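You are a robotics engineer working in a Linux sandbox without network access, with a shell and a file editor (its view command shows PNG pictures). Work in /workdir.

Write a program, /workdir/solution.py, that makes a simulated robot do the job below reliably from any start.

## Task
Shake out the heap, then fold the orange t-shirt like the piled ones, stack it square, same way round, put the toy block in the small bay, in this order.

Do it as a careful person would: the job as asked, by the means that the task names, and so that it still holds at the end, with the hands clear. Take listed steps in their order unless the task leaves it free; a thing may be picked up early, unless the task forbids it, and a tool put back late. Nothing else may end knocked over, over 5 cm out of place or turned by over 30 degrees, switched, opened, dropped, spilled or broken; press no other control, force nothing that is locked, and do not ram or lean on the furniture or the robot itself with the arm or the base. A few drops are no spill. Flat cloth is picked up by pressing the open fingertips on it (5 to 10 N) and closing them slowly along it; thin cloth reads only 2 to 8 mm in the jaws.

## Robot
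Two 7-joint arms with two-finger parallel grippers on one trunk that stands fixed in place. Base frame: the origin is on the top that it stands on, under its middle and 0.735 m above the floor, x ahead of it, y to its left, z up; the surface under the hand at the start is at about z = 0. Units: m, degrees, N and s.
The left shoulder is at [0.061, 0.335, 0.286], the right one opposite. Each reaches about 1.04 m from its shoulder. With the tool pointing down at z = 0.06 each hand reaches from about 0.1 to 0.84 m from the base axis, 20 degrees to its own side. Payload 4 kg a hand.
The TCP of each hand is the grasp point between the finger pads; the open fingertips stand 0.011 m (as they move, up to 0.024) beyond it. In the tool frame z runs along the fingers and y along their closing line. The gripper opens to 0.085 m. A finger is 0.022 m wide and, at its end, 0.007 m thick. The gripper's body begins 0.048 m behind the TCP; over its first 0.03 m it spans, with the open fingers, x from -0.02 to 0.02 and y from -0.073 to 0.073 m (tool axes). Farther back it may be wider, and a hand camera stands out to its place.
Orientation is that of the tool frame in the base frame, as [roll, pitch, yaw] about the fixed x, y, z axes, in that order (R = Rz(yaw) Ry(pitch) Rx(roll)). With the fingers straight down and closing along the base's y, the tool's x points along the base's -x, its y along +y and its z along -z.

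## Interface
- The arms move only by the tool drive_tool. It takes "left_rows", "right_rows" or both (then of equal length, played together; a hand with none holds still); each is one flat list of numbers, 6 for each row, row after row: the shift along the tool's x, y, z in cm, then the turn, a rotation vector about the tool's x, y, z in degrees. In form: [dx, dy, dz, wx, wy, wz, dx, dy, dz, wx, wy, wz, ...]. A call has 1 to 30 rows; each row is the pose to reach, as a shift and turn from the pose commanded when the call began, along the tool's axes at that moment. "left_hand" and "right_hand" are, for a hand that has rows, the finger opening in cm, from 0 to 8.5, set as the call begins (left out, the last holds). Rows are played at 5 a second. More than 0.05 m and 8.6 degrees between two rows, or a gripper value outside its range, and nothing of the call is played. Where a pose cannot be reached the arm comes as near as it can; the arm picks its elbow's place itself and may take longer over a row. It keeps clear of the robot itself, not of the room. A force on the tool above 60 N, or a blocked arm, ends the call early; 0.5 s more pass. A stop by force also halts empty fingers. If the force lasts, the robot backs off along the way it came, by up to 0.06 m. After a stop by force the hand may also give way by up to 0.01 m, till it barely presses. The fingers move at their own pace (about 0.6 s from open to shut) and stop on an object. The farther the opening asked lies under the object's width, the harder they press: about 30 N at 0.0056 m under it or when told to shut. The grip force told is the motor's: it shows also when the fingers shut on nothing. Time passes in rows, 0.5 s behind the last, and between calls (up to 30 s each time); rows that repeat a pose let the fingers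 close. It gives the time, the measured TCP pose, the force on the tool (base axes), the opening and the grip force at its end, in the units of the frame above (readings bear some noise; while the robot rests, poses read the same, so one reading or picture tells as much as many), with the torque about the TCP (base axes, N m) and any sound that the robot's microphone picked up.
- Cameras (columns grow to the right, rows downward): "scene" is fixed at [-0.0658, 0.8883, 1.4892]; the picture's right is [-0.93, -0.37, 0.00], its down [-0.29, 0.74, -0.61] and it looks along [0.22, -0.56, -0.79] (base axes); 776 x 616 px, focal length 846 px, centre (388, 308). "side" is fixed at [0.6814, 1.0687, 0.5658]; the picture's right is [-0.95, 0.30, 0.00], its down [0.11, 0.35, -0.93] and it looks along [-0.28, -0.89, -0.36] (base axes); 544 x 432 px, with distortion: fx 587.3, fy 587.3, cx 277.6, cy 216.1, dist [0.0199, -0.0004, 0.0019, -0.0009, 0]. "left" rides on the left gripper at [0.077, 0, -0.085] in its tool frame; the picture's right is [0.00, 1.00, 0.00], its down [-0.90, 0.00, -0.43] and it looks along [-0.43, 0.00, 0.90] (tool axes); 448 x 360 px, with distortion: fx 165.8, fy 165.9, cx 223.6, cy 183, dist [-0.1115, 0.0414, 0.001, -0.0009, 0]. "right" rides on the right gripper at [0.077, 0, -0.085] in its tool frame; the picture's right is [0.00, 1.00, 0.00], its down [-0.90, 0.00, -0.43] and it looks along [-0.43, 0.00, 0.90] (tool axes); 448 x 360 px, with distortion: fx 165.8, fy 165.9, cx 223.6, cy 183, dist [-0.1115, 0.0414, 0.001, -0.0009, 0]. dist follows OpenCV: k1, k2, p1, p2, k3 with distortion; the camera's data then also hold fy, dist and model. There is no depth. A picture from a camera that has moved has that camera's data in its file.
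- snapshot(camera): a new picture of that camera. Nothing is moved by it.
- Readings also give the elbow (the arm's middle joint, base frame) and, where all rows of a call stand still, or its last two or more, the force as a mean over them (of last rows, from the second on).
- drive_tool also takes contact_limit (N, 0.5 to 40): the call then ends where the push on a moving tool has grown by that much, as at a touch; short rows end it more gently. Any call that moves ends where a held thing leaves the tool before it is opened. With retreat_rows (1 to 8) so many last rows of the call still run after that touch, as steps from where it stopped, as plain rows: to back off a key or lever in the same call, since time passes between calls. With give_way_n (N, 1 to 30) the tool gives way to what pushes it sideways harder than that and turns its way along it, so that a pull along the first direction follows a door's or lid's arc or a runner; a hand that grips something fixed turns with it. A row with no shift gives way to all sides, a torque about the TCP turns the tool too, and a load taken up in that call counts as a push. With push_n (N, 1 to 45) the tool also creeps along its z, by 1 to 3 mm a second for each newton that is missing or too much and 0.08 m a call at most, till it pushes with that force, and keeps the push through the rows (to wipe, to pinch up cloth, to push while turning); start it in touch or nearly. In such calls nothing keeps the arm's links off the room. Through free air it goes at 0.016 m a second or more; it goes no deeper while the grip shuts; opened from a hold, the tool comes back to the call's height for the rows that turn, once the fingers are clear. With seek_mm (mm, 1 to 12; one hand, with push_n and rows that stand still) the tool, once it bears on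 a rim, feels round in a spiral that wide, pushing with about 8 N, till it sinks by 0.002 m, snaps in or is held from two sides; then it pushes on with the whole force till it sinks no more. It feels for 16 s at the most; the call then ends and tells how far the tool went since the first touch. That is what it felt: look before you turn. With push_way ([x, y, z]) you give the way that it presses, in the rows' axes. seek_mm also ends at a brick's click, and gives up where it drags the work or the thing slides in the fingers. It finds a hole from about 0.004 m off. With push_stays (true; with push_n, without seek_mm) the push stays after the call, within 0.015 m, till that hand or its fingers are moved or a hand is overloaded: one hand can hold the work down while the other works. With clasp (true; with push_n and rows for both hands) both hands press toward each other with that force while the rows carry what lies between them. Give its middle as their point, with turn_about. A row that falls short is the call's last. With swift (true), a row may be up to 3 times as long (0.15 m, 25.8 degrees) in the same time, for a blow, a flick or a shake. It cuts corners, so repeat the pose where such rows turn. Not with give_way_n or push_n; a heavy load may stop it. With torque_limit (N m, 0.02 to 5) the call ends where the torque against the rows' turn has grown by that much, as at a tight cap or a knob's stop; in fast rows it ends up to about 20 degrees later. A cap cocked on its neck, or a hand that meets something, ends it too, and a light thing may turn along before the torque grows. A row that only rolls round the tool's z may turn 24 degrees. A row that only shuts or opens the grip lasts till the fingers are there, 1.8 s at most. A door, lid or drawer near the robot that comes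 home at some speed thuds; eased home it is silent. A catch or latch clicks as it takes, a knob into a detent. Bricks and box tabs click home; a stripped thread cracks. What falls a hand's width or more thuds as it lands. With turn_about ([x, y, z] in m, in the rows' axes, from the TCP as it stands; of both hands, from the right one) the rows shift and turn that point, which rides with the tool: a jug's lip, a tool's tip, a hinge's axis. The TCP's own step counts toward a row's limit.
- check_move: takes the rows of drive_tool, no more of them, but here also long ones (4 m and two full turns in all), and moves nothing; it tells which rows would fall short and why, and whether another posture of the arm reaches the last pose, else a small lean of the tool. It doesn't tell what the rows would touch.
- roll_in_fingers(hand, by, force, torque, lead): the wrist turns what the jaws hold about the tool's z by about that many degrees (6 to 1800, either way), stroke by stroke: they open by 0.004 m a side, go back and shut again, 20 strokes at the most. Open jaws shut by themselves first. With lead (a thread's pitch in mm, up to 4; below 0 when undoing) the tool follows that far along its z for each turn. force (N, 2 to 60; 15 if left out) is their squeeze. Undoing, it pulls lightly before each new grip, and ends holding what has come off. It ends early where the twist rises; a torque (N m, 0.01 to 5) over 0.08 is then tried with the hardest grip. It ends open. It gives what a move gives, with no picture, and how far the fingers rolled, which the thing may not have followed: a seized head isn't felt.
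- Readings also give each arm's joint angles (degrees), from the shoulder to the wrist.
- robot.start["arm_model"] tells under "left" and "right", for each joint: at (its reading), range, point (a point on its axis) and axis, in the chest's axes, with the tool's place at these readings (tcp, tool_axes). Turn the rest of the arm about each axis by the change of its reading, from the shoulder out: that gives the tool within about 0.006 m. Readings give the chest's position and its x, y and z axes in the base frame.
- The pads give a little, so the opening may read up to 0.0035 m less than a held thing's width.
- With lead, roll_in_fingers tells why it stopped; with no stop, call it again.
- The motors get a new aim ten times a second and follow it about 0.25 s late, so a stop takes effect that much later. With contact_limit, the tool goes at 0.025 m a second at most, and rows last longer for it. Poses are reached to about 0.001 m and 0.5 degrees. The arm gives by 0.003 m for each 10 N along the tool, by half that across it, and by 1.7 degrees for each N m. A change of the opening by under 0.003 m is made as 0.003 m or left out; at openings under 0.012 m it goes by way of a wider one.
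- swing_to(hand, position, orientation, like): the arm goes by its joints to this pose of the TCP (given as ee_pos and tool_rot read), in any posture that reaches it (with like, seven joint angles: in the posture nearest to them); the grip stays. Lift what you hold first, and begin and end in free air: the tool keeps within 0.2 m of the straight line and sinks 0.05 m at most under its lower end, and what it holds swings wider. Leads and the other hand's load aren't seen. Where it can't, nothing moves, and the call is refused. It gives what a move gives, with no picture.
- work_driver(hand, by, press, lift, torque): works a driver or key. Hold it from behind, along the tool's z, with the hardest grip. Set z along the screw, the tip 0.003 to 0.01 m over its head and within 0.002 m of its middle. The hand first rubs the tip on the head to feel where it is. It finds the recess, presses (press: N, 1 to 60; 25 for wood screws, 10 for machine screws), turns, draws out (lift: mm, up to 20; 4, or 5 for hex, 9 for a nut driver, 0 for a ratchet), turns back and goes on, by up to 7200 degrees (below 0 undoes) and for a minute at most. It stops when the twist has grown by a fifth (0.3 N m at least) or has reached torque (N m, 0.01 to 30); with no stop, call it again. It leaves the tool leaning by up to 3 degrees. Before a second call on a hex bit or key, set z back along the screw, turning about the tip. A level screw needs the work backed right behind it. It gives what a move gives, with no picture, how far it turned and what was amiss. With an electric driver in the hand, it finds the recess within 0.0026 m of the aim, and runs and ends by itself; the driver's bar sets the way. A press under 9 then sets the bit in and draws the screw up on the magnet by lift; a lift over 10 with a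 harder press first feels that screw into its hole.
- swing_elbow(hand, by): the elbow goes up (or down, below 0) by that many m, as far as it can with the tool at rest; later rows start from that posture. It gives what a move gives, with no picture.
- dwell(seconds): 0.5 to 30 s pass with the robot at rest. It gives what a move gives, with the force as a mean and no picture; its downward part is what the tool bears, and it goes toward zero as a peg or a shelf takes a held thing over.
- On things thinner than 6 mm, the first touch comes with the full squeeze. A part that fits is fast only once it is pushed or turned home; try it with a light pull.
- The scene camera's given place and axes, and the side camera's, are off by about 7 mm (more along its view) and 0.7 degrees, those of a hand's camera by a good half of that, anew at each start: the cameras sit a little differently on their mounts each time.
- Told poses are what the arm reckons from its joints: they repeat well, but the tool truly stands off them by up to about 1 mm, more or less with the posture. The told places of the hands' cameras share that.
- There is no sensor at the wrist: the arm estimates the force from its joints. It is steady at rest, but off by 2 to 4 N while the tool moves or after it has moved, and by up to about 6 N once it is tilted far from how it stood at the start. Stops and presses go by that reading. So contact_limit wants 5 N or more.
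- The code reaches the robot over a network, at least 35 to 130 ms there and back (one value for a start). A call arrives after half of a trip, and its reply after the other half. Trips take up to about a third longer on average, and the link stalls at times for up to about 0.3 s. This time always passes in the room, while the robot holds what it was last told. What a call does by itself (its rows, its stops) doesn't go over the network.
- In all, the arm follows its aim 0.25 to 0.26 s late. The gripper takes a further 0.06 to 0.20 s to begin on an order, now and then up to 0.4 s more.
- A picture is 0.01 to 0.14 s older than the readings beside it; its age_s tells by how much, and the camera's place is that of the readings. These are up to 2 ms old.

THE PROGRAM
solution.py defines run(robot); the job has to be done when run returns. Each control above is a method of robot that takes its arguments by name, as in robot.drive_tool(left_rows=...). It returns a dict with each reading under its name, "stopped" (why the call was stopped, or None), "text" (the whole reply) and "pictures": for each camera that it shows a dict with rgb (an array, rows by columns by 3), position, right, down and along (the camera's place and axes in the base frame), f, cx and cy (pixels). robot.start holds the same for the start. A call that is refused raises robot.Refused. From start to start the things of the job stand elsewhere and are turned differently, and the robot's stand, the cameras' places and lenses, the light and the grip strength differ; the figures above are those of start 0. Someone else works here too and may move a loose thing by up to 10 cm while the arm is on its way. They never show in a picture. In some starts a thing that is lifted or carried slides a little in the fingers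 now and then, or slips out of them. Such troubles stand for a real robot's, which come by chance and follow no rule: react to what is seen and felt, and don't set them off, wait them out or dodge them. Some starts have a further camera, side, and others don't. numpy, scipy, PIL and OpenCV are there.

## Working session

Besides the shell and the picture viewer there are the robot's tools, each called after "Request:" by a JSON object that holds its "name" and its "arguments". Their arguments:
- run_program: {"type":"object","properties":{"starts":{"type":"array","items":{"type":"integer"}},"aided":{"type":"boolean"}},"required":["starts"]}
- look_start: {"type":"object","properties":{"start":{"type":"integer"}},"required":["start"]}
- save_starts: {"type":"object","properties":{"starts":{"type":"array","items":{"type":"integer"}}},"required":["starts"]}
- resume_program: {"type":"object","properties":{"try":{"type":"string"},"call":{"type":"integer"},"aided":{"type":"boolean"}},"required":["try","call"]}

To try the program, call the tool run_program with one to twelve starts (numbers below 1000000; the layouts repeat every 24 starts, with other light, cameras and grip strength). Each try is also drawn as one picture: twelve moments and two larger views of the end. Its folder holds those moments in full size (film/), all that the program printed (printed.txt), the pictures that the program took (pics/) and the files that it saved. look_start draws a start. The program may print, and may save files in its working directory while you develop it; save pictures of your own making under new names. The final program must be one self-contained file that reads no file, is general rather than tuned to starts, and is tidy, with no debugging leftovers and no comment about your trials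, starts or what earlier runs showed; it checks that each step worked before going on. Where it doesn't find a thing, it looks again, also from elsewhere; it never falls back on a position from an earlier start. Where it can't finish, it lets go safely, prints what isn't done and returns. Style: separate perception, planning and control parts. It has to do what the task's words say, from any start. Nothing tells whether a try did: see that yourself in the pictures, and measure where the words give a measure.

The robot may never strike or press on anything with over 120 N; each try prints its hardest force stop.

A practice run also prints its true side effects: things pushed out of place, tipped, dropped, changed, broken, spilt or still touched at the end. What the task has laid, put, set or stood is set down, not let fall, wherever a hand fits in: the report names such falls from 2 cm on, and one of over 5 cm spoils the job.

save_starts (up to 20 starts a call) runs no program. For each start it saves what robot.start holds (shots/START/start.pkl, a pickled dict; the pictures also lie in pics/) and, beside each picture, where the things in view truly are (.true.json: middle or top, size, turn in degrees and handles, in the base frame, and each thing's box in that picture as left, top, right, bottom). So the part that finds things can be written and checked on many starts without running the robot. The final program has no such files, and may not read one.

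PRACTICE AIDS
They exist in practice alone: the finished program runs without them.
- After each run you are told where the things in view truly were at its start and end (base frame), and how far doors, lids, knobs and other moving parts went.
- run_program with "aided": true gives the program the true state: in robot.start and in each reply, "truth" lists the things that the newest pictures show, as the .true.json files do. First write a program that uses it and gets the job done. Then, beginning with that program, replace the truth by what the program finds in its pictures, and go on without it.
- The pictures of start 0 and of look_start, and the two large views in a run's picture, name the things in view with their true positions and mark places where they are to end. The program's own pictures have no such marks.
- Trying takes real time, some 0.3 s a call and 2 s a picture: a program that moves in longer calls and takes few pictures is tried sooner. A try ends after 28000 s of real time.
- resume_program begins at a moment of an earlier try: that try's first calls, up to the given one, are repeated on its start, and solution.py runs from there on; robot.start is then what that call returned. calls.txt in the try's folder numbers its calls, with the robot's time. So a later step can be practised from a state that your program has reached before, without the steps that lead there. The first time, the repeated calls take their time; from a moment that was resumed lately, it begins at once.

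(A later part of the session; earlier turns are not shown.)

```bash
cd /workdir && cat src/c_plan.py
```

```text
# ---------------------------------------------------------------- planning

# A pose is (x, y, z, heading, lean x, lean y): the lowest point of the shut fingertips, the side
# that the hand's camera is on, and how far the fingers point off the vertical in x and y.
SHOULDER = {"left": np.array([0.061, 0.335, 0.286]), "right": np.array([0.061, -0.335, 0.286])}
UPPER_ARM, FOREARM, WRIST_TO_TIP, TCP_TO_TIP = 0.4208, 0.3143, 0.3335, 0.024
HAND_BALLS = np.array([(0, 0, -0.01, 0.022), (0, 0, -0.048, 0.028), (0, 0.043, -0.085, 0.022), (0, -0.043, -0.085, 0.022),
                       (0, 0, -0.105, 0.05), (0, 0, -0.165, 0.045), (0, 0, -0.225, 0.045), (0, 0, -0.28, 0.047),
                       (0.085, 0, -0.122, 0.028), (0.06, 0, -0.185, 0.04), (0, 0, -WRIST_TO_TIP, 0.058)])
RADII = np.r_[HAND_BALLS[:, 3], 0.045, 0.045, 0.045, 0.06, 0.047, 0.047, 0.047, 0.047]
SWAY = 0.035 * np.r_[np.zeros(len(HAND_BALLS)), 0.25, 0.5, 0.75, 1, 0.8, 0.6, 0.4, 0.2]
STAND_BALLS = np.array([(0, 0, 0.03, 0.06), (0, 0.04, 0.08, 0.05), (0, -0.04, 0.08, 0.05)]
                       + [(0, 0, z, 0.035) for z in np.arange(0.15, 0.8, 0.07)]
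                       + [(0.061, y, z, 0.065) for y in (0.335, -0.335) for z in (0.03, 0.11, 0.2, 0.29)])
SHELF_DEPTH, SHELF_UNDERSIDE, POLE_RADIUS = 0.185, 0.42, 0.06
BLOCK_GRIP, BLOCK_HOVER, BAY_FLOOR, BAY_INSET = 0.016, 0.13, 0.005, 0.041
LOOKOUTS = ((0.4, 0.05), (0.33, 0.3), (0.36, -0.18), (0.25, 0.12))
LEANS = np.array(list(itertools.product(range(-60, 61, 10), repeat=2)), float)
LEANS = LEANS[np.linalg.norm(LEANS, axis=1) <= 66]

Way = namedtuple("Way", "place z heading lean firm", defaults=((0, 0), (0, 0)))
Way.__doc__ = "A pose to pass, the lean it would like, and how firm that wish is across and along the closing line."
Beat = namedtuple("Beat", "ways grip pace", defaults=(None, 0.045))
Beat.__doc__ = "A way for each hand, the finger opening set as it begins, and the length of a row."
SWIFT, FEEL, PRESS = 0.14, 0.008, -0.002
LEVEL, RIGID = (0, 40), (200, 200)
HANGING, HANG_WIDTH = {"left": 70, "right": -90}, 0.45


def tool_axes(poses):
    flat = poses.reshape(-1, 6)
    yaw = np.radians(flat[:, 3])
    upright = np.zeros((len(flat), 3, 3))
    upright[:, 0, 0], upright[:, 1, 0] = np.cos(yaw), np.sin(yaw)
    upright[:, 0, 1], upright[:, 1, 1], upright[:, 2, 2] = np.sin(yaw), -np.cos(yaw), -1
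    lean = Rotation.from_rotvec(np.c_[flat[:, 5], -flat[:, 4], np.zeros(len(flat))], degrees=True)
    return (lean.as_matrix() @ upright).reshape(poses.shape[:-1] + (3, 3))


def fingertip(poses, axes):
    lift = 0.011 * abs(axes[..., 2, 0]) + 0.004 * abs(axes[..., 2, 1])
    return poses[..., :3] + lift[..., None] * (0, 0, 1)


def normalised(vectors):
    return vectors / np.maximum(np.linalg.norm(vectors, axis=-1, keepdims=True), 1e-9)


def elbow_up_joints(hand, tcp, axes):
    """The arm's seven joint angles for a pose of its tool, with the elbow as high as it goes."""
    reach = tcp - (WRIST_TO_TIP - TCP_TO_TIP) * axes[:, 2] - SHOULDER[hand]
    span = min(np.linalg.norm(reach), UPPER_ARM + FOREARM - 1e-3)
    slope, inner, elbow = np.degrees(np.arccos([
        normalised(reach)[2], (UPPER_ARM ** 2 + span ** 2 - FOREARM ** 2) / (2 * UPPER_ARM * span),
        (span ** 2 - UPPER_ARM ** 2 - FOREARM ** 2) / (2 * UPPER_ARM * FOREARM)]))
    forearm = Rotation.from_euler("ZY", [heading_of(reach), slope - inner + elbow], degrees=True)
    roll, pitch, spin = (forearm.inv() * Rotation.from_matrix(axes)).as_euler("ZYZ", degrees=True)
    if abs(roll) > 90:
        roll, pitch, spin = wrap(roll + 180), -pitch, spin + 180
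    side = SIDE[hand]
    return np.array([-side * heading_of(reach), slope - inner, 0, elbow, side * roll, pitch, wrap(side * spin + 180)])


def gaps(balls, radii, others, other_radii):
    """The least distance between two sets of balls."""
    squares = ((balls ** 2).sum(-1)[..., :, None] + (others ** 2).sum(-1)[..., None, :]
               - 2 * balls @ np.swapaxes(others, -1, -2))
    return (np.sqrt(np.maximum(squares, 0)) - (radii[:, None] + other_radii)).min((-1, -2))


def penalty(shortfall):
    return (np.maximum(shortfall, 0) / 0.005) ** 2


class Room:
    """What the arms keep clear of: the back wall with its shelf, the side wall, the stand and loose things."""

    def __init__(self, wall, reached):
        self.wall, self.things = wall, {}
        self.side_wall = wall.local(SHOULDER["right"])[1] - 0.09
        self.widen(reached, 0.1)

    def widen(self, points, spare):
        """The side wall is at least this far beyond things that stand in the room."""
        self.side_wall = min(self.side_wall, self.wall.local(points)[..., 1].min() - spare)

    def note(self, name, box, height):
        """Fill a thing of this height with balls."""
        counts = [max(1, round(size / 0.06)) for size in (box.length, box.width)]
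        self.things[name] = [(*box.at((i + 0.5) / counts[0] * box.length - box.length / 2,
                                      (k + 0.5) / counts[1] * box.width - box.width / 2), height - 0.028, 0.035)
                             for i in range(counts[0]) for k in range(counts[1])]

    def posture(self, hand, poses):
        """The balls that fill the arm in these poses, elbow up, and how hard each pose is to take."""
        axes = tool_axes(poses)
        grip = fingertip(poses, axes)[..., None, :] + HAND_BALLS[:, :3] @ np.swapaxes(axes, -1, -2)
        shoulder, wrist = SHOULDER[hand], grip[..., -1, :]
        span = np.linalg.norm(wrist - shoulder, axis=-1)
        toward = normalised(wrist - shoulder)
        held = np.clip(span, 0.243, UPPER_ARM + FOREARM - 1e-3)[..., None]
        along = (UPPER_ARM ** 2 - FOREARM ** 2 + held ** 2) / (2 * held)
        across = normalised(np.cross((0, 0, 1), toward))
        elbow = shoulder + along * toward + np.sqrt(UPPER_ARM ** 2 - along ** 2) * np.cross(toward, across)
        links = [wrist + (elbow - wrist) * t for t in (0.25, 0.5, 0.75, 1)]
        links += [elbow + (shoulder - elbow) * t for t in (0.2, 0.4, 0.6, 0.8)]
        balls = np.concatenate([grip, np.stack(links, -2)], -2).astype(np.float32)

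        forearm = normalised(wrist - elbow)
        bend = np.degrees(np.arccos(np.clip((forearm * axes[..., 2]).sum(-1), -1, 1)))
        hinge = np.cross(forearm, axes[..., 2])
        forward = (hinge * across).sum(-1)
        hinge = hinge * np.sign(forward)[..., None] + 0.1 * across
        roll = np.degrees(np.arctan2(abs((hinge * axes[..., 0]).sum(-1)), -(hinge * axes[..., 1]).sum(-1)))
        bearing = np.degrees(np.arctan2(toward[..., 1], toward[..., 0]))
        overhead = ((elbow - shoulder) * np.cross(across, (0, 0, 1))).sum(-1)
        strain = (penalty(span - 0.712) + penalty(0.275 - span) + penalty((bend - 108) / 500)
                  + penalty((roll - 155) / 700) + penalty((abs(poses[..., 3] - bearing) - 155) / 1500)
                  + penalty((0.05 - overhead) / 15) + penalty((15 - bend) / 1000) + penalty(-forward / 17))

        ahead, left = np.moveaxis(self.wall.local(balls), -1, 0)
        ahead, height = ahead + abs(across[..., :2] @ self.wall.axes[0])[..., None] * SWAY, balls[..., 2]
        shelf = np.hypot(np.maximum(-SHELF_DEPTH - ahead, 0), np.maximum(SHELF_UNDERSIDE - height, 0))
        strain += 2 * penalty((0.015 + RADII - shelf).max(-1)) + penalty((ahead + RADII + 0.035).max(-1))
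        strain += 2 * penalty((self.side_wall + RADII - left).max(-1))
        strain += penalty((0.015 + RADII - height)[..., 2:].max(-1))
        strain += penalty((POLE_RADIUS + RADII - np.linalg.norm(balls[..., :2], axis=-1))[..., len(HAND_BALLS):].max(-1))
        fixed = np.vstack([STAND_BALLS, *self.things.values()]).astype(np.float32)
        count = len(HAND_BALLS)
        return balls, strain + penalty(0.012 - gaps(balls[..., :count, :], RADII[:count], fixed[:, :3], fixed[:, 3]))


def cheapest_chain(costs, leans):
    """One lean for each way, so that their costs and the changes between them add up to the least."""
    total, back = costs[0], []
    for before, after, cost in zip(leans, leans[1:], costs[1:]):
        change = (before ** 2).sum(1)[:, None] + (after ** 2).sum(1) - 2 * before @ after.T
        steps = total[:, None] + change / 22 ** 2
        back.append(steps.argmin(0))
        total = steps.min(0) + cost
    chain = [total.argmin()]
    for choice in reversed(back):
        chain.append(choice[chain[-1]])
    return np.array(chain[::-1]), total.min()


def choose_leans(room, ways, start=None):
    """Poses for both hands' lists of ways, with their cost and the worst strain on the way."""
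    poses, balls, strain, wish = {}, {}, {}, {}
    for hand in HANDS:
        wanted = np.array([(*way.place, way.z, way.heading, *way.lean) for way in ways[hand]])
        poses[hand] = np.repeat(wanted[:, None], len(LEANS), 1)
        poses[hand][..., 4:] += LEANS @ np.array([Frame((0, 0), way.heading).axes for way in ways[hand]])
        balls[hand], strain[hand] = room.posture(hand, poses[hand])
        wish[hand] = (LEANS ** 2).sum(1) / 35 ** 2 + np.array([way.firm for way in ways[hand]]) @ (LEANS.T / 10) ** 2
        if start:
            wish[hand][0] += ((poses[hand][0, :, 4:] - start[hand][4:]) ** 2).sum(1) / 22 ** 2
    every, radii, results = np.arange(len(ways["left"])), RADII.astype(np.float32), []
    for first, second in (HANDS, HANDS[::-1]):
        chain = {first: cheapest_chain(strain[first] + wish[first], poses[first][..., 4:])[0]}
        own = {}
        for hand, other in ((second, first), (first, second), (second, first)):
            near = penalty(0.02 - gaps(balls[hand], radii, balls[other][every, chain[other]][:, None], radii))
            chain[hand], total = cheapest_chain(strain[hand] + wish[hand] + near, poses[hand][..., 4:])
            meeting = near[every, chain[hand]]
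            own[hand] = total - meeting.sum()
        worst = (meeting + sum(strain[hand][every, chain[hand]] for hand in HANDS)).max()
        results.append((sum(own.values()) + meeting.sum(), worst,
                        {hand: poses[hand][every, chain[hand]] for hand in HANDS}))
        if meeting.sum() == 0:
            break
    return min(results, key=lambda result: result[0])


def subdivided(beats, start):
    """The beats, cut so short that the arms are clear between them if they are clear at each."""
    last = {hand: Way(pose[:2], pose[2], pose[3], pose[4:]) for hand, pose in start.items()}
    for beat in beats:
        ways = {**last, **beat.ways}
        ends = {hand: [np.r_[way.place, way.z, way.heading, way.lean] for way in (last[hand], ways[hand])]
                for hand in HANDS}
        length = max(max(np.linalg.norm((b - a)[:3]) / 0.09, abs(b - a)[3] / 40) for a, b in ends.values())
        count = 1 if beat.pace == SWIFT else max(1, math.ceil(length))
        for k in range(1, count):
            between = {hand: a + (b - a) * k / count for hand, (a, b) in ends.items()}
            yield Beat({hand: Way(p[:2], p[2], p[3], p[4:], min(last[hand].firm, ways[hand].firm))
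                        for hand, p in between.items()}, beat.grip if k == 1 else None, beat.pace)
        yield Beat(ways, beat.grip if count == 1 else None, beat.pace)
        last = ways


def plan_motion(room, choices, start):
    """Of several lists of beats, the easiest one, with a pose in the place of each way."""
    results = []
    for rank, beats in enumerate(choices):
        beats = list(subdivided(beats, start))
        cost, worst, poses = choose_leans(room, {hand: [beat.ways[hand] for beat in beats] for hand in HANDS}, start)
        motion = [beat._replace(ways={hand: poses[hand][k] for hand in HANDS}) for k, beat in enumerate(beats)]
        results.append((cost + 2 * rank, worst, motion))
    return min(results, key=lambda result: result[0])[1:]


def both(make, grip=None, pace=0.045):
    """A beat whose ways differ only by the side, +1 for the left hand and -1 for the right."""
    return Beat({hand: make(SIDE[hand]) for hand in HANDS}, grip, pace)


def pinch(ways, opening, hover=0.07):
    """Come down on the cloth with open fingers and shut them."""
    def above(rise):
        return {hand: way._replace(z=way.z + rise, firm=LEVEL if rise < 0.02 else (0, 0)) for hand, way in ways.items()}
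    return [Beat(above(hover), opening), Beat(above(0.025)), Beat(above(0.007)), Beat(above(0)), Beat(above(0), 0)]


def overview(middle, heading):
    """Both cameras over a place, each on its own side."""
    return [[both(lambda s: Way(frame.at(0, s * 0.115), height, frame.heading + 90 * s, -8 * s * frame.axes[1]), 0.02)]
            for height in (0.33, 0.28) for frame in (Frame(middle, heading), Frame(middle, 0.4 * heading))]


def camera_over(hand, place, heading, height):
    """One camera straight above a place, with its hand to one side or the other."""
    return [[Beat({hand: Way(place - 0.077 * unit(turn), height, turn, firm=(3, 0))}, 0.02)]
            for turn in (heading + 90 * SIDE[hand], heading - 90 * SIDE[hand])]


def shake_out(corners, laid):
    """Take the heap by its sleeves, stretch and shake it, and draw it out on the table, chest down."""
    across = heading_of(corners["left"] - corners["right"]) + 2
    outward = unit(across - 47)
    ways = {"left": Way(Frame(corners["left"], across).at(-0.008, -0.015), PRESS, across - 41, -15 * outward),
            "right": Way(Frame(corners["right"], across).at(0.007, -0.022), PRESS, across - 114, 20 * unit(across - 114))}
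    beside = {hand: way._replace(place=way.place + 0.03 * SIDE[hand] * outward) for hand, way in ways.items()}
    beats = [Beat({hand: way._replace(z=0.14) for hand, way in beside.items()}),
             Beat({hand: way._replace(z=0.065) for hand, way in beside.items()})]
    beats += pinch(ways, 0.038, hover=0.045)
    beats.append(Beat({hand: way._replace(z=0.05) for hand, way in ways.items()}))
    return beats + hang_and_lay(laid)


def shake_again(sleeves, laid, tray):
    """Take a shirt that lies badly by its cuffs, or farther in where the tray is near, and shake and lay it anew."""
    ways, half = {}, HANG_WIDTH / 2
    for hand in HANDS:
        cuff = Frame(sleeves.tips[hand], sleeves.frame.heading)
        inset = min((0, 0.015, 0.03, 0.045), key=lambda inset: tray.contains(cuff.at(0.008, -SIDE[hand] * inset), 0.025))
        ways[hand] = Way(cuff.at(0.008, -SIDE[hand] * (0.014 + inset)), PRESS, cuff.heading + HANGING[hand])
        half -= inset / 2
    return pinch(ways, 0.05) + [Beat({hand: way._replace(z=0.05) for hand, way in ways.items()})] + hang_and_lay(laid, half)


def hang_and_lay(laid, taut=HANG_WIDTH / 2):
    frame = Frame(laid.at(-0.125, 0.03), laid.heading + 4)

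    def held(ahead, z, lean, half=taut, grip=None, pace=0.045):
        return Beat({hand: Way(frame.at(ahead, SIDE[hand] * half), z, frame.heading + HANGING[hand], lean * frame.axes[0])
                     for hand in HANDS}, grip, pace)
    shake = [(-0.03, 0.43), (-0.1, 0.35), (-0.03, 0.43), (-0.08, 0.36), (0.0, 0.35),
             (0.06, 0.335), (0.11, 0.32), (0.14, 0.305), (0.14, 0.305)]
    return ([held(0.0, 0.18, 15, half=0.17), held(-0.07, 0.38, 15)]
            + [held(ahead, z, 20, pace=SWIFT) for ahead, z in shake]
            + [held(-0.12, 0.036, 5), held(-0.16, 0.011, 0), held(-0.16, 0.012, 0, grip=0.04), held(-0.16, 0.013, 0),
               held(-0.16, 0.010, 0, half=taut + 0.04), held(-0.16, 0.07, 0, half=taut + 0.04)])


def arc(start, end, z_start, z_end, rise, count=6):
    """Places and heights on a half ellipse."""
    turns = np.linspace(0, math.pi, count + 1)[1:]
    return [(start + (end - start) * (1 - math.cos(turn)) / 2,
             z_start + (z_end - z_start) * turn / math.pi + rise * math.sin(turn)) for turn in turns]


def turn_over(grips, ends, headings, press, land, rise, stroke, tilt=0, end_lean=15, opening=0.035):
    """Pinch an edge with both hands, swing it over to the ends, and stroke it flat while letting go."""
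    onward = normalised(sum(ends[hand] - grips[hand] for hand in HANDS))
    beats = pinch({hand: Way(grips[hand], press, headings[hand], tilt * onward) for hand in HANDS}, opening)
    paths = {hand: arc(grips[hand], ends[hand], press + 0.006, land, rise[hand]) for hand in HANDS}
    for k, lean in enumerate(np.linspace(tilt + 5, -end_lean, 6)):
        beats.append(Beat({hand: Way(*paths[hand][k], headings[hand], lean * onward) for hand in HANDS}))
    for k, (length, lift) in enumerate(stroke):
        beats.append(Beat({hand: Way(ends[hand] + length * onward, land + lift, headings[hand], -end_lean * onward,
                                     (0, 0.5 if lift < 0.02 else 0)) for hand in HANDS}, 0.02 if k == 0 else None, 0.03))
    return beats


FOLD_WIDTH, DRAWN, SHOULDER_LINE = 0.165, 0.045, 0.384
STROKE = ((0, 0), (0.002, 0), (0.026, 0.004), (0.036, 0.05))
TUNE = dict(flap=(0.006, 0, 0.016, 0.028), drawn=0.045, wipe=None, creases={1: (0.085, 0.087), -1: (0.082, 0.068)}, side_slack=0.016,
            cuff_down=0.0, half_over=0.006,
            carry_land=0.010, carry_lean=15, carry_stroke=((0, 0), (0.002, 0), (0.02, 0.012), (0.03, 0.05)))


def crosswise(heading, splay=0):
    """The hands' headings with which their fingers close along a heading, or splayed toward their own sides."""
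    return [{"left": heading + left + splay, "right": heading + right - splay} for left, right in ((90, -90), (-90, -90), (90, 90))]


def open_collar(shirt, seams):
    """Turn back the shoulders, which lie folded over onto the shirt's back, and draw the shirt smooth."""
    press, tilt, inset, opening = TUNE["flap"]
    grips = {hand: seams[hand] - inset * shirt.axes[0] for hand in HANDS}
    ends = {hand: shirt.at(inset - SHOULDER_LINE - TUNE["drawn"], SHOULDER_GRIP * SIDE[hand]) for hand in HANDS}
    rise = {hand: 0.3 * np.linalg.norm(ends[hand] - grips[hand]) for hand in HANDS}
    return [turn_over(grips, ends, headings, press, 0.005, rise, STROKE, tilt, 10, opening) for headings in crosswise(shirt.heading)]


def smooth(shirt, shoulders):
    """Wipe the upper layer toward the shoulders with the fingertips, to draw out the pleat that the fold has left."""
    z, inside, length = TUNE["wipe"]

    def beats(headings):
        return [Beat({hand: Way(shirt.at(ahead + inside - moved, left), z + rise, headings[hand], firm=LEVEL if rise < 0.02 else (0, 0))
                      for hand, (ahead, left) in shoulders.items()}, grip, pace)
                for moved, rise, grip, pace in ((0, 0.06, 0.02, 0.045), (0, 0.012, None, 0.045), (0, 0, None, 0.045),
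                                                (length, 0, None, 0.015), (length + 0.01, 0.05, None, 0.03))]
    return [beats(headings) for headings in crosswise(shirt.heading)]


def close_collar(sleeves):
    """Fold the shoulders over onto the back, so that they hang on that side when the cuffs are lifted."""
    places = {hand: (sleeves.back(SHOULDER_GRIP * SIDE[hand]), SHOULDER_GRIP * SIDE[hand]) for hand in HANDS}
    grips = {hand: sleeves.frame.at(ahead + 0.009, left) for hand, (ahead, left) in places.items()}
    ends = {hand: sleeves.frame.at(0.08, left) for hand, (_, left) in places.items()}
    return [turn_over(grips, ends, headings, PRESS, 0.01, dict.fromkeys(HANDS, 0.06), STROKE)
            for headings in crosswise(sleeves.frame.heading)]


def fold_side(shirt, sign, hem, waist, cuff, neck):
    """Fold one side with its sleeve over the back; either hand may take the hem."""
    at_hem, at_neck = TUNE["creases"][sign]
    start, end = shirt.at(0, waist + sign * (at_hem - BODY_WIDTH / 2)), shirt.at(-0.33, neck + sign * at_neck)
    crease = Frame(start, heading_of(start - end))
    corners = crease.local([shirt.at(-0.022, hem), shirt.at(*cuff)])
    grips = [crease.at(ahead, left - sign * 0.004) for ahead, left in corners]
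    ends = [crease.at(ahead + down, sign * min(TUNE["side_slack"] + down / 2 - sign * left, sign * left))
            for (ahead, left), down in zip(corners, (0, TUNE["cuff_down"]))]
    stroke = ((0, 0), (0.002, 0), (0.03, 0.012), (0.04, 0.05))
    return [turn_over(dict(zip(order, grips)), dict(zip(order, ends)), dict(zip(order, shirt.heading + np.array([0, turn]))),
                      PRESS, 0.007, dict(zip(order, 0.62 * abs(corners[:, 1]))), stroke, end_lean=20)
            for order in (HANDS, HANDS[::-1]) for turn in (0, -25, 25)]


def fold_in_half(strip, shoulders):
    """Bring the shoulders of the strip over onto its hem."""
    grips = {hand: strip.at(ahead + 0.009, left) for hand, (ahead, left) in shoulders.items()}
    farthest = min(ahead for ahead, _ in shoulders.values())
    ends = {hand: strip.at(strip.length / 2 + TUNE["half_over"] - 0.012 + farthest - ahead, left)
            for hand, (ahead, left) in shoulders.items()}
    return [turn_over(grips, ends, headings, PRESS + 0.001, 0.014, dict.fromkeys(HANDS, 0.14), STROKE, tilt=7)
            for headings in crosswise(strip.heading)]


def stack(packet, corners, pile, base):
    """Take the folded shirt by its fold, carry it hanging and draw it out on the pile."""
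    hang, land = packet.length - 0.005, PILE_TOP + TUNE["carry_land"]
    goal = Frame(pile.at(0.002, 0.004), pile.heading)

    def beats(headings):
        def held(frame, ahead, z, lean, grip=None, pace=0.04, firm=(0, 0)):
            return Beat({hand: Way(frame.at(corners[hand][0] + 0.008 + ahead, corners[hand][1]), z,
                                   headings[hand] + wrap(frame.heading - packet.heading), lean * frame.axes[0], firm)
                         for hand in HANDS}, grip, pace)
        plan = pinch(held(packet, 0, base + 0.003, 12).ways, 0.04)
        plan += [held(packet, 0.01, base + 0.04, 8), held(packet, 0.3 * hang, base + 0.55 * hang, 5),
                 held(packet, 0.7 * hang, base + hang, 0), held(packet, 0.7 * hang, PILE_TOP + hang + 0.04, 0),
                 held(goal, hang + 0.02, PILE_TOP + hang + 0.04, -10), held(goal, hang + 0.03, PILE_TOP + hang - 0.01, -10)]
        plan += [held(goal, ahead * hang, land + up * hang, TUNE["carry_lean"] * (1 - up), pace=0.03, firm=(0, 0.5 * (up < 0.2)))
                 for ahead, up in ((0.9, 0.8), (0.6, 0.62), (0.35, 0.38), (0.14, 0.16), (0.04, 0.04))]
        return plan + [held(goal, 0.012 - length, land + lift, TUNE["carry_lean"], 0.025 if k == 0 else None, 0.03,
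                            (0, 1 if lift < 0.02 else 0)) for k, (length, lift) in enumerate(TUNE["carry_stroke"])]
    return [beats(headings) for headings in crosswise(packet.heading)]


def bearing(hand, place):
    return heading_of(place - SHOULDER[hand][:2])


def short_of(place, heading, lean, distance):
    """The place and height that lie this far back along a leaning hand."""
    return place - distance * math.sin(math.radians(lean)) * unit(heading), distance * math.cos(math.radians(lean))


def block_hold(room, hand, places):
    """The cost, lean and headings of the easiest hold on the block that suits its start and its goal."""
    holds = []
    for lean in (0, -12, 12, -24, 24, -36, 36):
        cost, headings = (lean / 20) ** 2, []
        for place, approach in zip(places, (BLOCK_HOVER, 0)):
            turns = wrap(place.heading - bearing(hand, place.origin) + np.arange(0, 360, 90))
            poses = np.array([[(*point, BLOCK_GRIP + z, heading, *lean * unit(heading)) for point, z in (
                (place.origin, 0), (place.origin, 0.06), short_of(place.origin, heading, lean, approach))]
                for heading in turns + bearing(hand, place.origin)])
            costs = room.posture(hand, poses)[1].sum(1) + (turns / 120) ** 2
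            cost += costs.min()
            headings.append(poses[costs.argmin(), 0, 3])
        holds.append((cost, lean, headings))
    return min(holds)


def move_block(hand, block, route, floor, lean, headings):
    """Stand over the block, pick it up, carry it low along a route and set it down on a floor at its end."""
    def held(place, z, heading, grip=None, pace=0.04, firm=RIGID):
        return Beat({hand: Way(place, BLOCK_GRIP + z, heading, lean * unit(heading), firm)}, grip, pace)
    first, last = headings
    return ([held(*short_of(block.origin, first, lean, BLOCK_HOVER), first, 0.075),
             held(*short_of(block.origin, first, lean, 0.05), first),
             held(block.origin, 0, first, pace=FEEL), held(block.origin, 0, first, 0), held(block.origin, 0.025, first),
             held(block.origin, 0.04, first, firm=(0, 0))]
            + [held(place, 0.04, last, firm=(0, 0)) for place in route]
            + [held(route[-1], 0.035, last), held(route[-1], floor - 0.002, last, pace=FEEL),
               held(route[-1], floor, last, 0.054), held(route[-1], floor + 0.001, last), held(route[-1], 0.07, last)])


def with_other_aside(room, hand, choices):
    """The same motions of one hand, after the other has gone to one of the places where it can wait."""
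    other = HANDS[hand == "left"]
    across = max(room.wall.local(SHOULDER[other])[1] + 0.2 * SIDE[other], room.side_wall + 0.08)
    return [[Beat({other: Way(room.wall.at(ahead, across), 0.26, room.wall.heading)})] + beats
            for ahead in (-0.42, -0.3) for beats in choices]


def key_cost(room, choices):
    """The cost of the easiest of these motions, judged by a few of its beats."""
    costs = []
    for beats in choices:
        keys = [beat for k, beat in enumerate(beats[:0:-1]) if beat.grip is not None or k % 2 == 0][::-1]
        costs.append(choose_leans(room, {hand: [beat.ways[hand] for beat in keys] for hand in HANDS})[0])
    return min(costs)


def choose_work_place(room, clearance):
    """Where to lay the shirt: on bare table, and where the two arms get through every fold with ease."""
    rim = np.array([(ahead, s * left) for s in (1, -1) for ahead, left in (
        (0.02, 0), (0.02, 0.08), (0.02, 0.16), (-0.07, 0.18), (-0.14, 0.16), (-0.21, 0.2), (-0.3, 0.25),
        (-0.355, 0.255), (-0.42, 0.16), (-0.465, 0.115), (-0.475, 0.06), (-0.46, 0))] + [(-0.22, 0.27), (-0.26, 0.28), (-0.3, 0.3), (-0.265, -0.26)])
    tracks = np.array([(ahead, left) for ahead in np.arange(-0.4, 0, 0.04) for left in (-0.12, -0.04, 0.04, 0.12)])

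    def crowding(laid):
        spare = clearance[TABLE_GRID.index(laid.origin + np.vstack([rim, tracks]) @ laid.axes)]
        return (np.maximum(0.04 - spare, 0) ** 2).sum() / 0.006 ** 2 + 100 * (spare == 0).sum()

    def effort(laid):
        shirt = Frame(laid.at(-DRAWN), laid.heading)
        strip, packet = (Box(shirt.at(middle), shirt.heading, length, FOLD_WIDTH) for middle, length in ((-0.2, 0.4), (-0.09, 0.2)))
        seams = {hand: laid.at(-0.195, 0.02 + SHOULDER_GRIP * SIDE[hand]) for hand in HANDS}
        steps = [[hang_and_lay(laid)], open_collar(laid, seams),
                 fold_in_half(strip, {hand: (-0.2, 0.06 * SIDE[hand]) for hand in HANDS}),
                 [beats[:8] for beats in stack(packet, {hand: (-0.1, 0.064 * SIDE[hand]) for hand in HANDS}, packet, 0)]]
        steps += [fold_side(shirt, sign, sign * BODY_WIDTH / 2, sign * BODY_WIDTH / 2, (-0.31, sign * 0.235), 0)[::3] for sign in (1, -1)]
        return crowding(laid) + sum(key_cost(room, choices) for choices in steps)

    def shirt_at(place):
        return Frame(Frame(place[:2], place[2]).at(0.21), place[2])
    places = np.array(list(itertools.product(np.arange(0.28, 0.57, 0.02), np.arange(-0.2, 0.45, 0.02), range(-30, 61, 6))))
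    crowded = np.array([crowding(shirt_at(place)) for place in places])
    tried = []
    for k in np.argsort(crowded + np.abs(places - (0.44, 0, 20)) @ (10, 3, 0.02)):
        if len(tried) == 30:
            break
        if all(np.linalg.norm((places[k] - place) / (0.05, 0.06, 14)) > 1 for _, place in tried):
            tried.append((effort(shirt_at(places[k])), places[k]))
    cost, place = min(tried, key=lambda item: item[0])
    for step in np.vstack([np.diag((0.02, 0.025, 6)), -np.diag((0.02, 0.025, 6))] * 2):
        cost, place = min((cost, place), (effort(shirt_at(place + step)), place + step), key=lambda item: item[0])
    return shirt_at(place)
```

```bash
cd /workdir && cat src/d_ctl.py src/e_job.py
```

```text
# ----------------------------------------------------------------- control

def distance(places, axes, place, axis):
    """How far poses lie from one pose, with ten degrees counting as 12 mm."""
    turns = Rotation.from_matrix(axis.T @ axes).magnitude()
    return np.hypot(np.linalg.norm(places - place, axis=1), 0.07 * turns)


class Arms:
    """Plays planned motions on the robot and keeps its latest readings."""

    ROWS_A_CALL, SPARE_CALLS = 10, 8
    FIRM_HOLD, THICKEST_CLOTH, DRIFT = 0.0014, 0.014, 0.05

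    def __init__(self, robot):
        self.robot, self.reading = robot, robot.start
        self.pose, self.aim, self.holding = {}, {}, ()
        for hand in HANDS:
            heading = bearing(hand, self.measured(hand)[0][:2]) - SIDE[hand] * self.joints(hand)[6]
            self.pose[hand] = np.array([0, 0, 0, heading, 0, 0])
        self.adopt_measured()
        self.offsets = {hand: mount_offset(View(robot.start["pictures"][hand], self.opening(hand)), *self.measured(hand))
                        for hand in HANDS}

    def measured(self, hand):
        return (np.array(self.reading[hand + "_ee_pos"], float),
                Rotation.from_euler("xyz", self.reading[hand + "_tool_rot"], degrees=True).as_matrix())

    def joints(self, hand):
        return self.reading[hand + "_joint angles"]

    def opening(self, hand):
        return self.reading[hand + "_grip_width"]

    def view(self, camera, reply=None):
        picture = (reply or self.robot.snapshot(camera=camera))["pictures"][camera]
        return View(picture, self.opening(camera), self.offsets[camera]) if camera in HANDS else View(picture)

    def adopt_measured(self, hands=HANDS):
        """Go on from where the hands really are."""
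        for hand in hands:
            tcp, axes = self.aim[hand] = self.measured(hand)
            lean = normalised(axes[:2, 2]) * math.degrees(math.acos(min(1, -axes[2, 2])))
            pose = np.r_[tcp + TCP_TO_TIP * axes[:, 2], self.pose[hand][3], lean]
            turn = tool_axes(pose).T @ axes
            pose[3] -= heading_of(turn[:2, 0])
            pose[2] -= fingertip(pose, axes)[2] - pose[2]
            self.pose[hand] = pose

    def raise_elbows(self, untangle=False):
        """The plans count on the elbows being up; on their own they drift sideways, and a wrist may flip over."""
        for hand in HANDS:
            tcp, axes = self.aim[hand]
            usual = np.clip(elbow_up_joints(hand, tcp, axes), -172, 172)
            drift = Frame(SHOULDER[hand], -SIDE[hand] * usual[0]).local(self.reading[hand + "_elbow"])[1]
            tangled = abs(usual - self.joints(hand)).max() > 70
            if (untangle and tangled) or (abs(drift) > self.DRIFT and not tangled and self.pose[hand][2] > 0.035):
                with contextlib.suppress(self.robot.Refused):
                    self.reading = self.robot.swing_to(hand=hand, position=tcp.tolist(), like=usual.tolist(),
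                                                       orientation=Rotation.from_matrix(axes).as_euler("xyz", degrees=True).tolist())
            elif abs(drift) > 2 * self.DRIFT and self.pose[hand][2] > 0.035:
                with contextlib.suppress(self.robot.Refused):
                    self.reading = self.robot.swing_elbow(hand=hand, by=0.2)
                    self.aim[hand] = self.measured(hand)

    def drive(self, rows, **options):
        """Pass these pairs of poses in one call. Returns how many lie behind: an arm may balk on the way."""
        aims = {}
        for hand in HANDS:
            poses = np.array([row[hand] for row in rows])
            axes = tool_axes(poses)
            tcp = fingertip(poses, axes) - TCP_TO_TIP * axes[:, :, 2]
            origin, frame = self.aim[hand]
            turns = Rotation.from_matrix(frame.T @ axes).as_rotvec(degrees=True)
            options[hand + "_rows"] = np.c_[100 * (tcp - origin) @ frame, turns].round(4).ravel().tolist()
            aims[hand] = tcp, axes
        self.reading = self.robot.drive_tool(**options)
        misses = np.max([distance(*aims[hand], *self.measured(hand)) for hand in HANDS], axis=0)
        stopped, astray = self.reading["stopped"], misses[-1] > 0.016
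        balked = not stopped and (astray or "short by" in self.reading["text"])
        last = misses.argmin() if balked else len(rows) - 1
        for hand in HANDS:
            self.pose[hand], self.aim[hand] = rows[last][hand], (aims[hand][0][last], aims[hand][1][last])
        if stopped or balked:
            self.adopt_measured()
        if (stopped and (astray or "contact_limit" not in options)) or misses[last] > 0.045:
            raise Setback(stopped or "a hand fell short of its path")
        return last + 1

    def rows(self, motion):
        """The beats, cut into rows that are short enough for the robot."""
        rows, last = [], self.pose
        for beat in motion:
            turn = 24 if beat.pace == SWIFT else 8
            changes = {hand: beat.ways[hand] - last[hand] for hand in HANDS}
            count = max(max(np.linalg.norm(change[:3]) / beat.pace, np.linalg.norm(change[3:]) * 1.15 / turn)
                        for change in changes.values())
            count = max(1, math.ceil(count - 1e-6))
            rows += [beat._replace(ways={hand: last[hand] + changes[hand] * (k + 1) / count for hand in HANDS})
                     for k in range(count)]
            last = beat.ways
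        return rows

    def follow(self, motion, flying, **options):
        """Go through beats of one manner in several calls, watching the elbows and what the hands hold."""
        most = 14 if "swift" in options else self.ROWS_A_CALL
        for _ in range(len(self.rows(motion)) // most + self.SPARE_CALLS):
            if not flying:
                self.raise_elbows()
            rows = self.rows(motion)
            count = math.ceil(len(rows) / math.ceil(len(rows) / most))
            motion = rows[self.drive([row.ways for row in rows[:count]], **options):]
            flying = "swift" in options
            if self.empty(self.holding):
                raise Setback("what was held has slipped out of the fingers")
            if self.reading["stopped"] or not motion:
                return
        raise Setback("an arm cannot follow its path")

    def set_grip(self, hands, opening, sink=0.0):
        row = {hand: self.pose[hand] - (0, 0, sink * (hand in hands), 0, 0, 0) for hand in HANDS}
        self.drive([row], **{hand + "_hand": 100 * opening for hand in hands})

    def empty(self, hands, least=0.0005):
        return [hand for hand in hands if self.opening(hand) < least]

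    def shut(self, hands, opening):
        """Shut the fingers; those that get too little for a firm hold try again a little lower."""
        self.set_grip(hands, 0)
        for _ in range(3):
            missed = self.empty(hands, self.FIRM_HOLD)
            if missed and opening < 0.06:
                self.set_grip(missed, opening, sink=-0.008)
                self.set_grip(missed, opening, sink=0.0095)
                self.set_grip(missed, 0)
        if self.empty(hands, self.FIRM_HOLD):
            raise Setback("the fingers got no firm hold")
        if opening < 0.06 and max(map(self.opening, hands)) > self.THICKEST_CLOTH:
            raise Setback("the fingers have caught something other than cloth")
        self.holding = hands

    def play(self, motion, hands=HANDS):
        """Go through the beats in runs of the same grip and manner, watching what these hands hold."""
        def manner(beat):
            return {"swift": True} if beat.pace == SWIFT else {"contact_limit": 8} if beat.pace == FEEL else {}
        runs, opening, flying, floor = [], 0, False, {}
        for beat in motion:
            if runs and beat.grip is None and runs[-1][0].grip != 0 and manner(beat) == manner(runs[-1][0]):
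                runs[-1].append(beat)
            else:
                runs.append([beat])
        for run in runs:
            options = manner(run[0])
            if run[0].grip == 0:
                self.shut(hands, opening)
                continue
            if run[0].grip:
                opening, self.holding = run[0].grip, ()
                options.update({hand + "_hand": 100 * opening for hand in hands})
            for beat, (hand, height) in itertools.product(run, floor.items()):
                beat.ways[hand][2] = max(beat.ways[hand][2], height)
            self.follow(run, flying, **options)
            flying = "swift" in options
            floor = {hand: self.pose[hand][2] for hand in hands if self.reading["stopped"]}

    def let_go(self):
        """Set down whatever is still held, open the fingers and lift the hands clear."""
        def shift(heights, **beat):
            poses = {hand: np.r_[pose[:2], heights.get(hand, pose[2]), pose[3:]] for hand, pose in self.pose.items()}
            with contextlib.suppress(Setback, self.robot.Refused):
                self.play([Beat(poses, **beat)])
        held, self.holding = [hand for hand in self.holding if not self.empty([hand])], ()
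        if held:
            shift({hand: min(self.pose[hand][2], 0.1) for hand in held})
            shift({hand: min(self.pose[hand][2], BLOCK_GRIP) for hand in held}, pace=FEEL)
        shift({}, grip=max(0.03, *(min(self.opening(hand) + 0.015, 0.08) for hand in HANDS)))
        shift({hand: max(self.pose[hand][2], 0.12) for hand in HANDS})

# --------------------------------------------------------------------- job

class Job:
    """The steps in their order. Each has a check by eye and is repeated while the check fails."""

    def __init__(self, robot):
        self.arms, self.troubles = Arms(robot), (Setback, robot.Refused)
        self.cameras = list(robot.start["pictures"])
        self.first_views = [self.arms.view(camera, robot.start) for camera in self.cameras]
        self.room = self.views = self.laid = self.place = self.sleeves = self.shirt = self.folded = None
        self.pile = self.tray = self.block = None
        self.smoothed = self.on_pile = self.in_bay = False

    def steps(self):
        return [("finding the things", self.is_surveyed, self.survey, 3),
                ("shaking out the shirt", self.is_spread, self.spread, 12),
                ("folding its sides", self.is_narrow, self.fold_side, 5),
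                ("folding it in half", self.is_halved, self.fold_in_half, 3),
                ("stacking it", self.is_stacked, self.stack, 3),
                ("putting the block in the small bay", self.is_tidy, self.put_block_away, 9)]

    def persist(self, check, act, tries):
        """Returns why the step is not done, or None."""
        reason = None
        for tries_left in range(tries, -1, -1):
            try:
                if check():
                    return None
                if tries_left:
                    reason = "it does not look right"
                    act()
            except self.troubles as trouble:
                reason, self.views = str(trouble), None
                self.arms.let_go()
        return reason

    def move(self, choices, hands=HANDS):
        strain, motion = plan_motion(self.room, choices, self.arms.pose)
        if strain > 80:
            raise Setback("the arms have no clear way")
        self.views = None
        self.arms.play(motion, hands)

    def look(self, frame):
        """Both hands' views from above a place; they stay good until something is moved."""
        if self.views is None:
            self.move(overview(frame.origin, frame.heading))
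            self.arms.raise_elbows(untangle=True)
            self.views = {hand: self.arms.view(hand) for hand in HANDS}
        return self.views

    def look_closely(self, hand, frame, height, alone=False):
        choices = camera_over(hand, frame.origin, frame.heading, height)
        self.move(with_other_aside(self.room, hand, choices) if alone else choices, [hand])
        self.arms.raise_elbows(untangle=True)
        return self.arms.view(hand)

    def search(self, name, find, views=()):
        """Find a thing in these views, or else in new ones from other places over the table."""
        thing = find(views)
        for place in LOOKOUTS:
            if thing is None:
                with contextlib.suppress(Setback):
                    self.move(overview(np.array(place), self.room.wall.heading))
                thing = find([self.arms.view(camera) for camera in self.cameras])
        return found(thing, name)

    def search_block(self, views=()):
        return self.search("block", lambda views: find_block(views, self.room.wall, self.tray), views)

    def over_shirt(self, views, heading):
        """The place from which to look down on the shirt, no nearer to the wall than the shelf allows."""
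        ahead, left = self.room.wall.local(self.search("shirt", lambda views: spot(views, ORANGE, TABLE_GREY), views))
        return Frame(self.room.wall.at(min(ahead, -0.3), left), heading)

    def see_shirt(self, height):
        place = self.over_shirt(self.look(self.place).values(), self.place.heading)
        if np.linalg.norm(place.origin - self.place.origin) > 0.1:
            self.place, self.views = place, None
        return cloth_outline(self.look(self.place).values(), self.place.origin, height)

    def see_pile(self, views=()):
        place = None if self.pile is None else self.pile.origin
        for _ in range(3):
            if place is None:
                place = self.search("pile", lambda views: spot(views, TEAL, TRAY_WOOD), views)
            self.room.widen(place, 0.16)
            view = self.look_closely("right", Frame(place, self.room.wall.heading), 0.3)
            pile, place, views = find_pile(view), None, [view]
            if pile:
                self.pile, self.tray = pile, find_tray(view, pile)
                self.room.widen(self.tray.corners(), 0.045)
                return view
        raise Setback("the pile is not in sight")

    def is_surveyed(self):
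        return self.laid is not None

    def survey(self):
        self.arms.raise_elbows(untangle=True)
        views, right_hand = self.first_views, self.arms.pose["right"][:2]
        self.room = Room(find_back_wall(views) or Frame((0.75, 0), 0), right_hand)
        self.place = self.over_shirt(views, self.room.wall.heading)
        views = views + list(self.look(self.place).values())
        cloth = found(find_cloth(self.views.values(), TABLE_GRID, 0.005), "heap")
        self.room = Room(self.search("back wall", find_back_wall, views), right_hand)
        self.block = self.search_block(views)
        views.append(self.see_pile(views))
        self.room.note("block", self.block, BLOCK_SIZE)
        self.room.note("pile", self.pile, PILE_TOP)
        solids = [self.tray, self.block, Box((0, 0), 0, 0.14, 0.18)] + [Box(SHOULDER[hand], 0, 0.1, 0.1) for hand in HANDS]
        self.laid = choose_work_place(self.room, free_room([view for view in views if view.on_hand], cloth, solids))

    def lies_open(self):
        return self.shirt and self.sleeves.apart and self.shirt.is_even(self.sleeves, 0.37)

    def is_spread(self):
        outline, self.shirt = self.see_shirt(0.004), None
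        self.sleeves = Sleeves(outline, self.laid.heading)
        with contextlib.suppress(Setback):
            self.shirt = Spread(outline, self.laid.heading)
        if not (self.lies_open() and (self.smoothed or not TUNE["wipe"])):
            return False
        self.place = Frame(self.shirt.frame.at(-0.21), self.shirt.frame.heading)
        return True

    def spread(self):
        """Do the next thing that the shirt needs to come to lie flat, by how it lies now."""
        if self.lies_open():
            self.smoothed = True
            self.move(smooth(self.shirt.frame, self.shirt.shoulders()))
            return
        self.smoothed = False
        if self.sleeves.apart and self.sleeves.shoulders_out:
            self.move(close_collar(self.sleeves))
            self.sleeves, self.shirt = Sleeves(self.see_shirt(0.004), self.laid.heading), None
        seams = self.shirt and self.shirt.is_even(self.sleeves, 0.24) and find_seams(self.views, self.shirt.top)
        if not self.sleeves.apart:
            motions = [shake_out(find_sleeves(self.views, self.place.origin, self.room.wall.heading), self.laid)]
        else:
            motions = open_collar(self.shirt.frame, seams) if seams else [shake_again(self.sleeves, self.laid, self.tray)]
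        self.place = Frame(self.laid.at(-0.19), self.laid.heading)
        self.move(motions)

    def unfolded_sides(self):
        return [sign for sign in (1, -1)
                if max(sign * self.shirt.cuff(sign)[1], sign * self.shirt.side(sign, -0.025)) > FOLD_WIDTH / 2 + 0.045]

    def is_narrow(self):
        self.shirt = Shape(self.see_shirt(0.006), self.shirt.frame)
        return not self.unfolded_sides()

    def fold_side(self):
        shirt, sign = self.shirt, self.unfolded_sides()[0]
        self.move(fold_side(shirt.frame, sign, shirt.side(sign, -0.025), shirt.side(sign, -0.1), shirt.cuff(sign), shirt.neck()))

    def see_folded(self, outline, heading):
        self.folded = Shape(outline, fitted_box(outline, heading))
        return self.folded.frame

    def back_corners(self, inset):
        """Where to pinch the back end of the folded shirt, near its two sides."""
        sides = {hand: self.folded.side(SIDE[hand], 0.035 - self.folded.frame.length / 2) - SIDE[hand] * inset for hand in HANDS}
        return {hand: (self.folded.back(left), left) for hand, left in sides.items()}

    def is_halved(self):
        return self.see_folded(self.see_shirt(0.012), self.place.heading).length < 0.26

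    def fold_in_half(self):
        strip = self.folded.frame
        self.place = Frame(strip.at(0.1), strip.heading)
        self.move(fold_in_half(strip, self.back_corners(0.017)))

    def is_stacked(self):
        if not self.on_pile:
            return False
        view = self.look_closely("right", self.pile, 0.3, alone=True)
        self.tray = find_tray(view, self.pile)
        packet = self.see_folded(cloth_outline([view], self.pile.origin, PILE_TOP + 0.012), self.pile.heading)
        return np.linalg.norm(packet.origin - self.pile.origin) < 0.016 and abs(wrap(packet.heading - self.pile.heading)) < 6

    def stack(self):
        if not (self.folded.frame.length < 0.26 if self.on_pile else self.is_halved()):
            raise Setback("the folded shirt has come undone")
        if not self.on_pile:
            self.see_pile()
        self.room.things.pop("pile", None)
        self.move(stack(self.folded.frame, self.back_corners(0.024), self.pile, PILE_TOP * self.on_pile))
        self.on_pile = True
        self.room.note("pile", self.pile, PILE_TOP + 0.025)

    def bay(self):
        return Frame(self.tray.at(self.tray.length / 2 - BAY_INSET), self.tray.heading)

    def is_tidy(self):
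        if self.in_bay:
            self.in_bay = block_is_in(self.look_closely("right", self.bay(), 0.2, alone=True), self.bay())
        return self.in_bay

    def block_stays(self, view, leeway):
        """Whether the block is where it was thought to be; either way it is then known anew."""
        before, self.block = self.block, self.search_block([view])
        return np.linalg.norm(self.block.origin - before.origin) < leeway

    def put_block_away(self):
        self.room.things.pop("block", None)
        bay = self.bay()
        cost, hand = min((block_hold(self.room, hand, [self.block, bay])[0], hand) for hand in HANDS)
        side = np.sign(bay.local(self.block.origin)[1])
        target, route, floor = bay, [bay.at(0, 0.19 * side), bay.origin], BAY_FLOOR
        if cost > 12 and np.linalg.norm(self.block.origin - self.place.origin) > 0.1:
            target, route, floor = self.place, [self.place.origin], 0.0
            hand = min(HANDS, key=lambda hand: block_hold(self.room, hand, [self.block, target])[0])
        above = Frame(self.block.origin, bearing(hand, self.block.origin))
        if not self.block_stays(self.look_closely(hand, above, 0.14, alone=True), 0.04):
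            return
        for _ in range(2):
            beats = move_block(hand, self.block, route, floor, *block_hold(self.room, hand, [self.block, target])[1:])
            self.move(with_other_aside(self.room, hand, [beats[:1]]), [hand])
            if self.block_stays(self.arms.view(hand), 0.012):
                self.in_bay = target is bay
                self.move(with_other_aside(self.room, hand, [beats]), [hand])
                self.block = target
                return


def found(thing, name):
    if thing is None:
        raise Setback(f"the {name} is not in sight")
    return thing


def run(robot):
    job = Job(robot)
    steps = job.steps()
    for number, (name, check, act, tries) in enumerate(steps):
        reason = job.persist(check, act, tries)
        if reason:
            print(f"Stopped at {name}: {reason}. Not done:", "; ".join(step[0] for step in steps[number:]))
            return
    print("The shirt is folded and stacked, and the block is in the small bay.")
```

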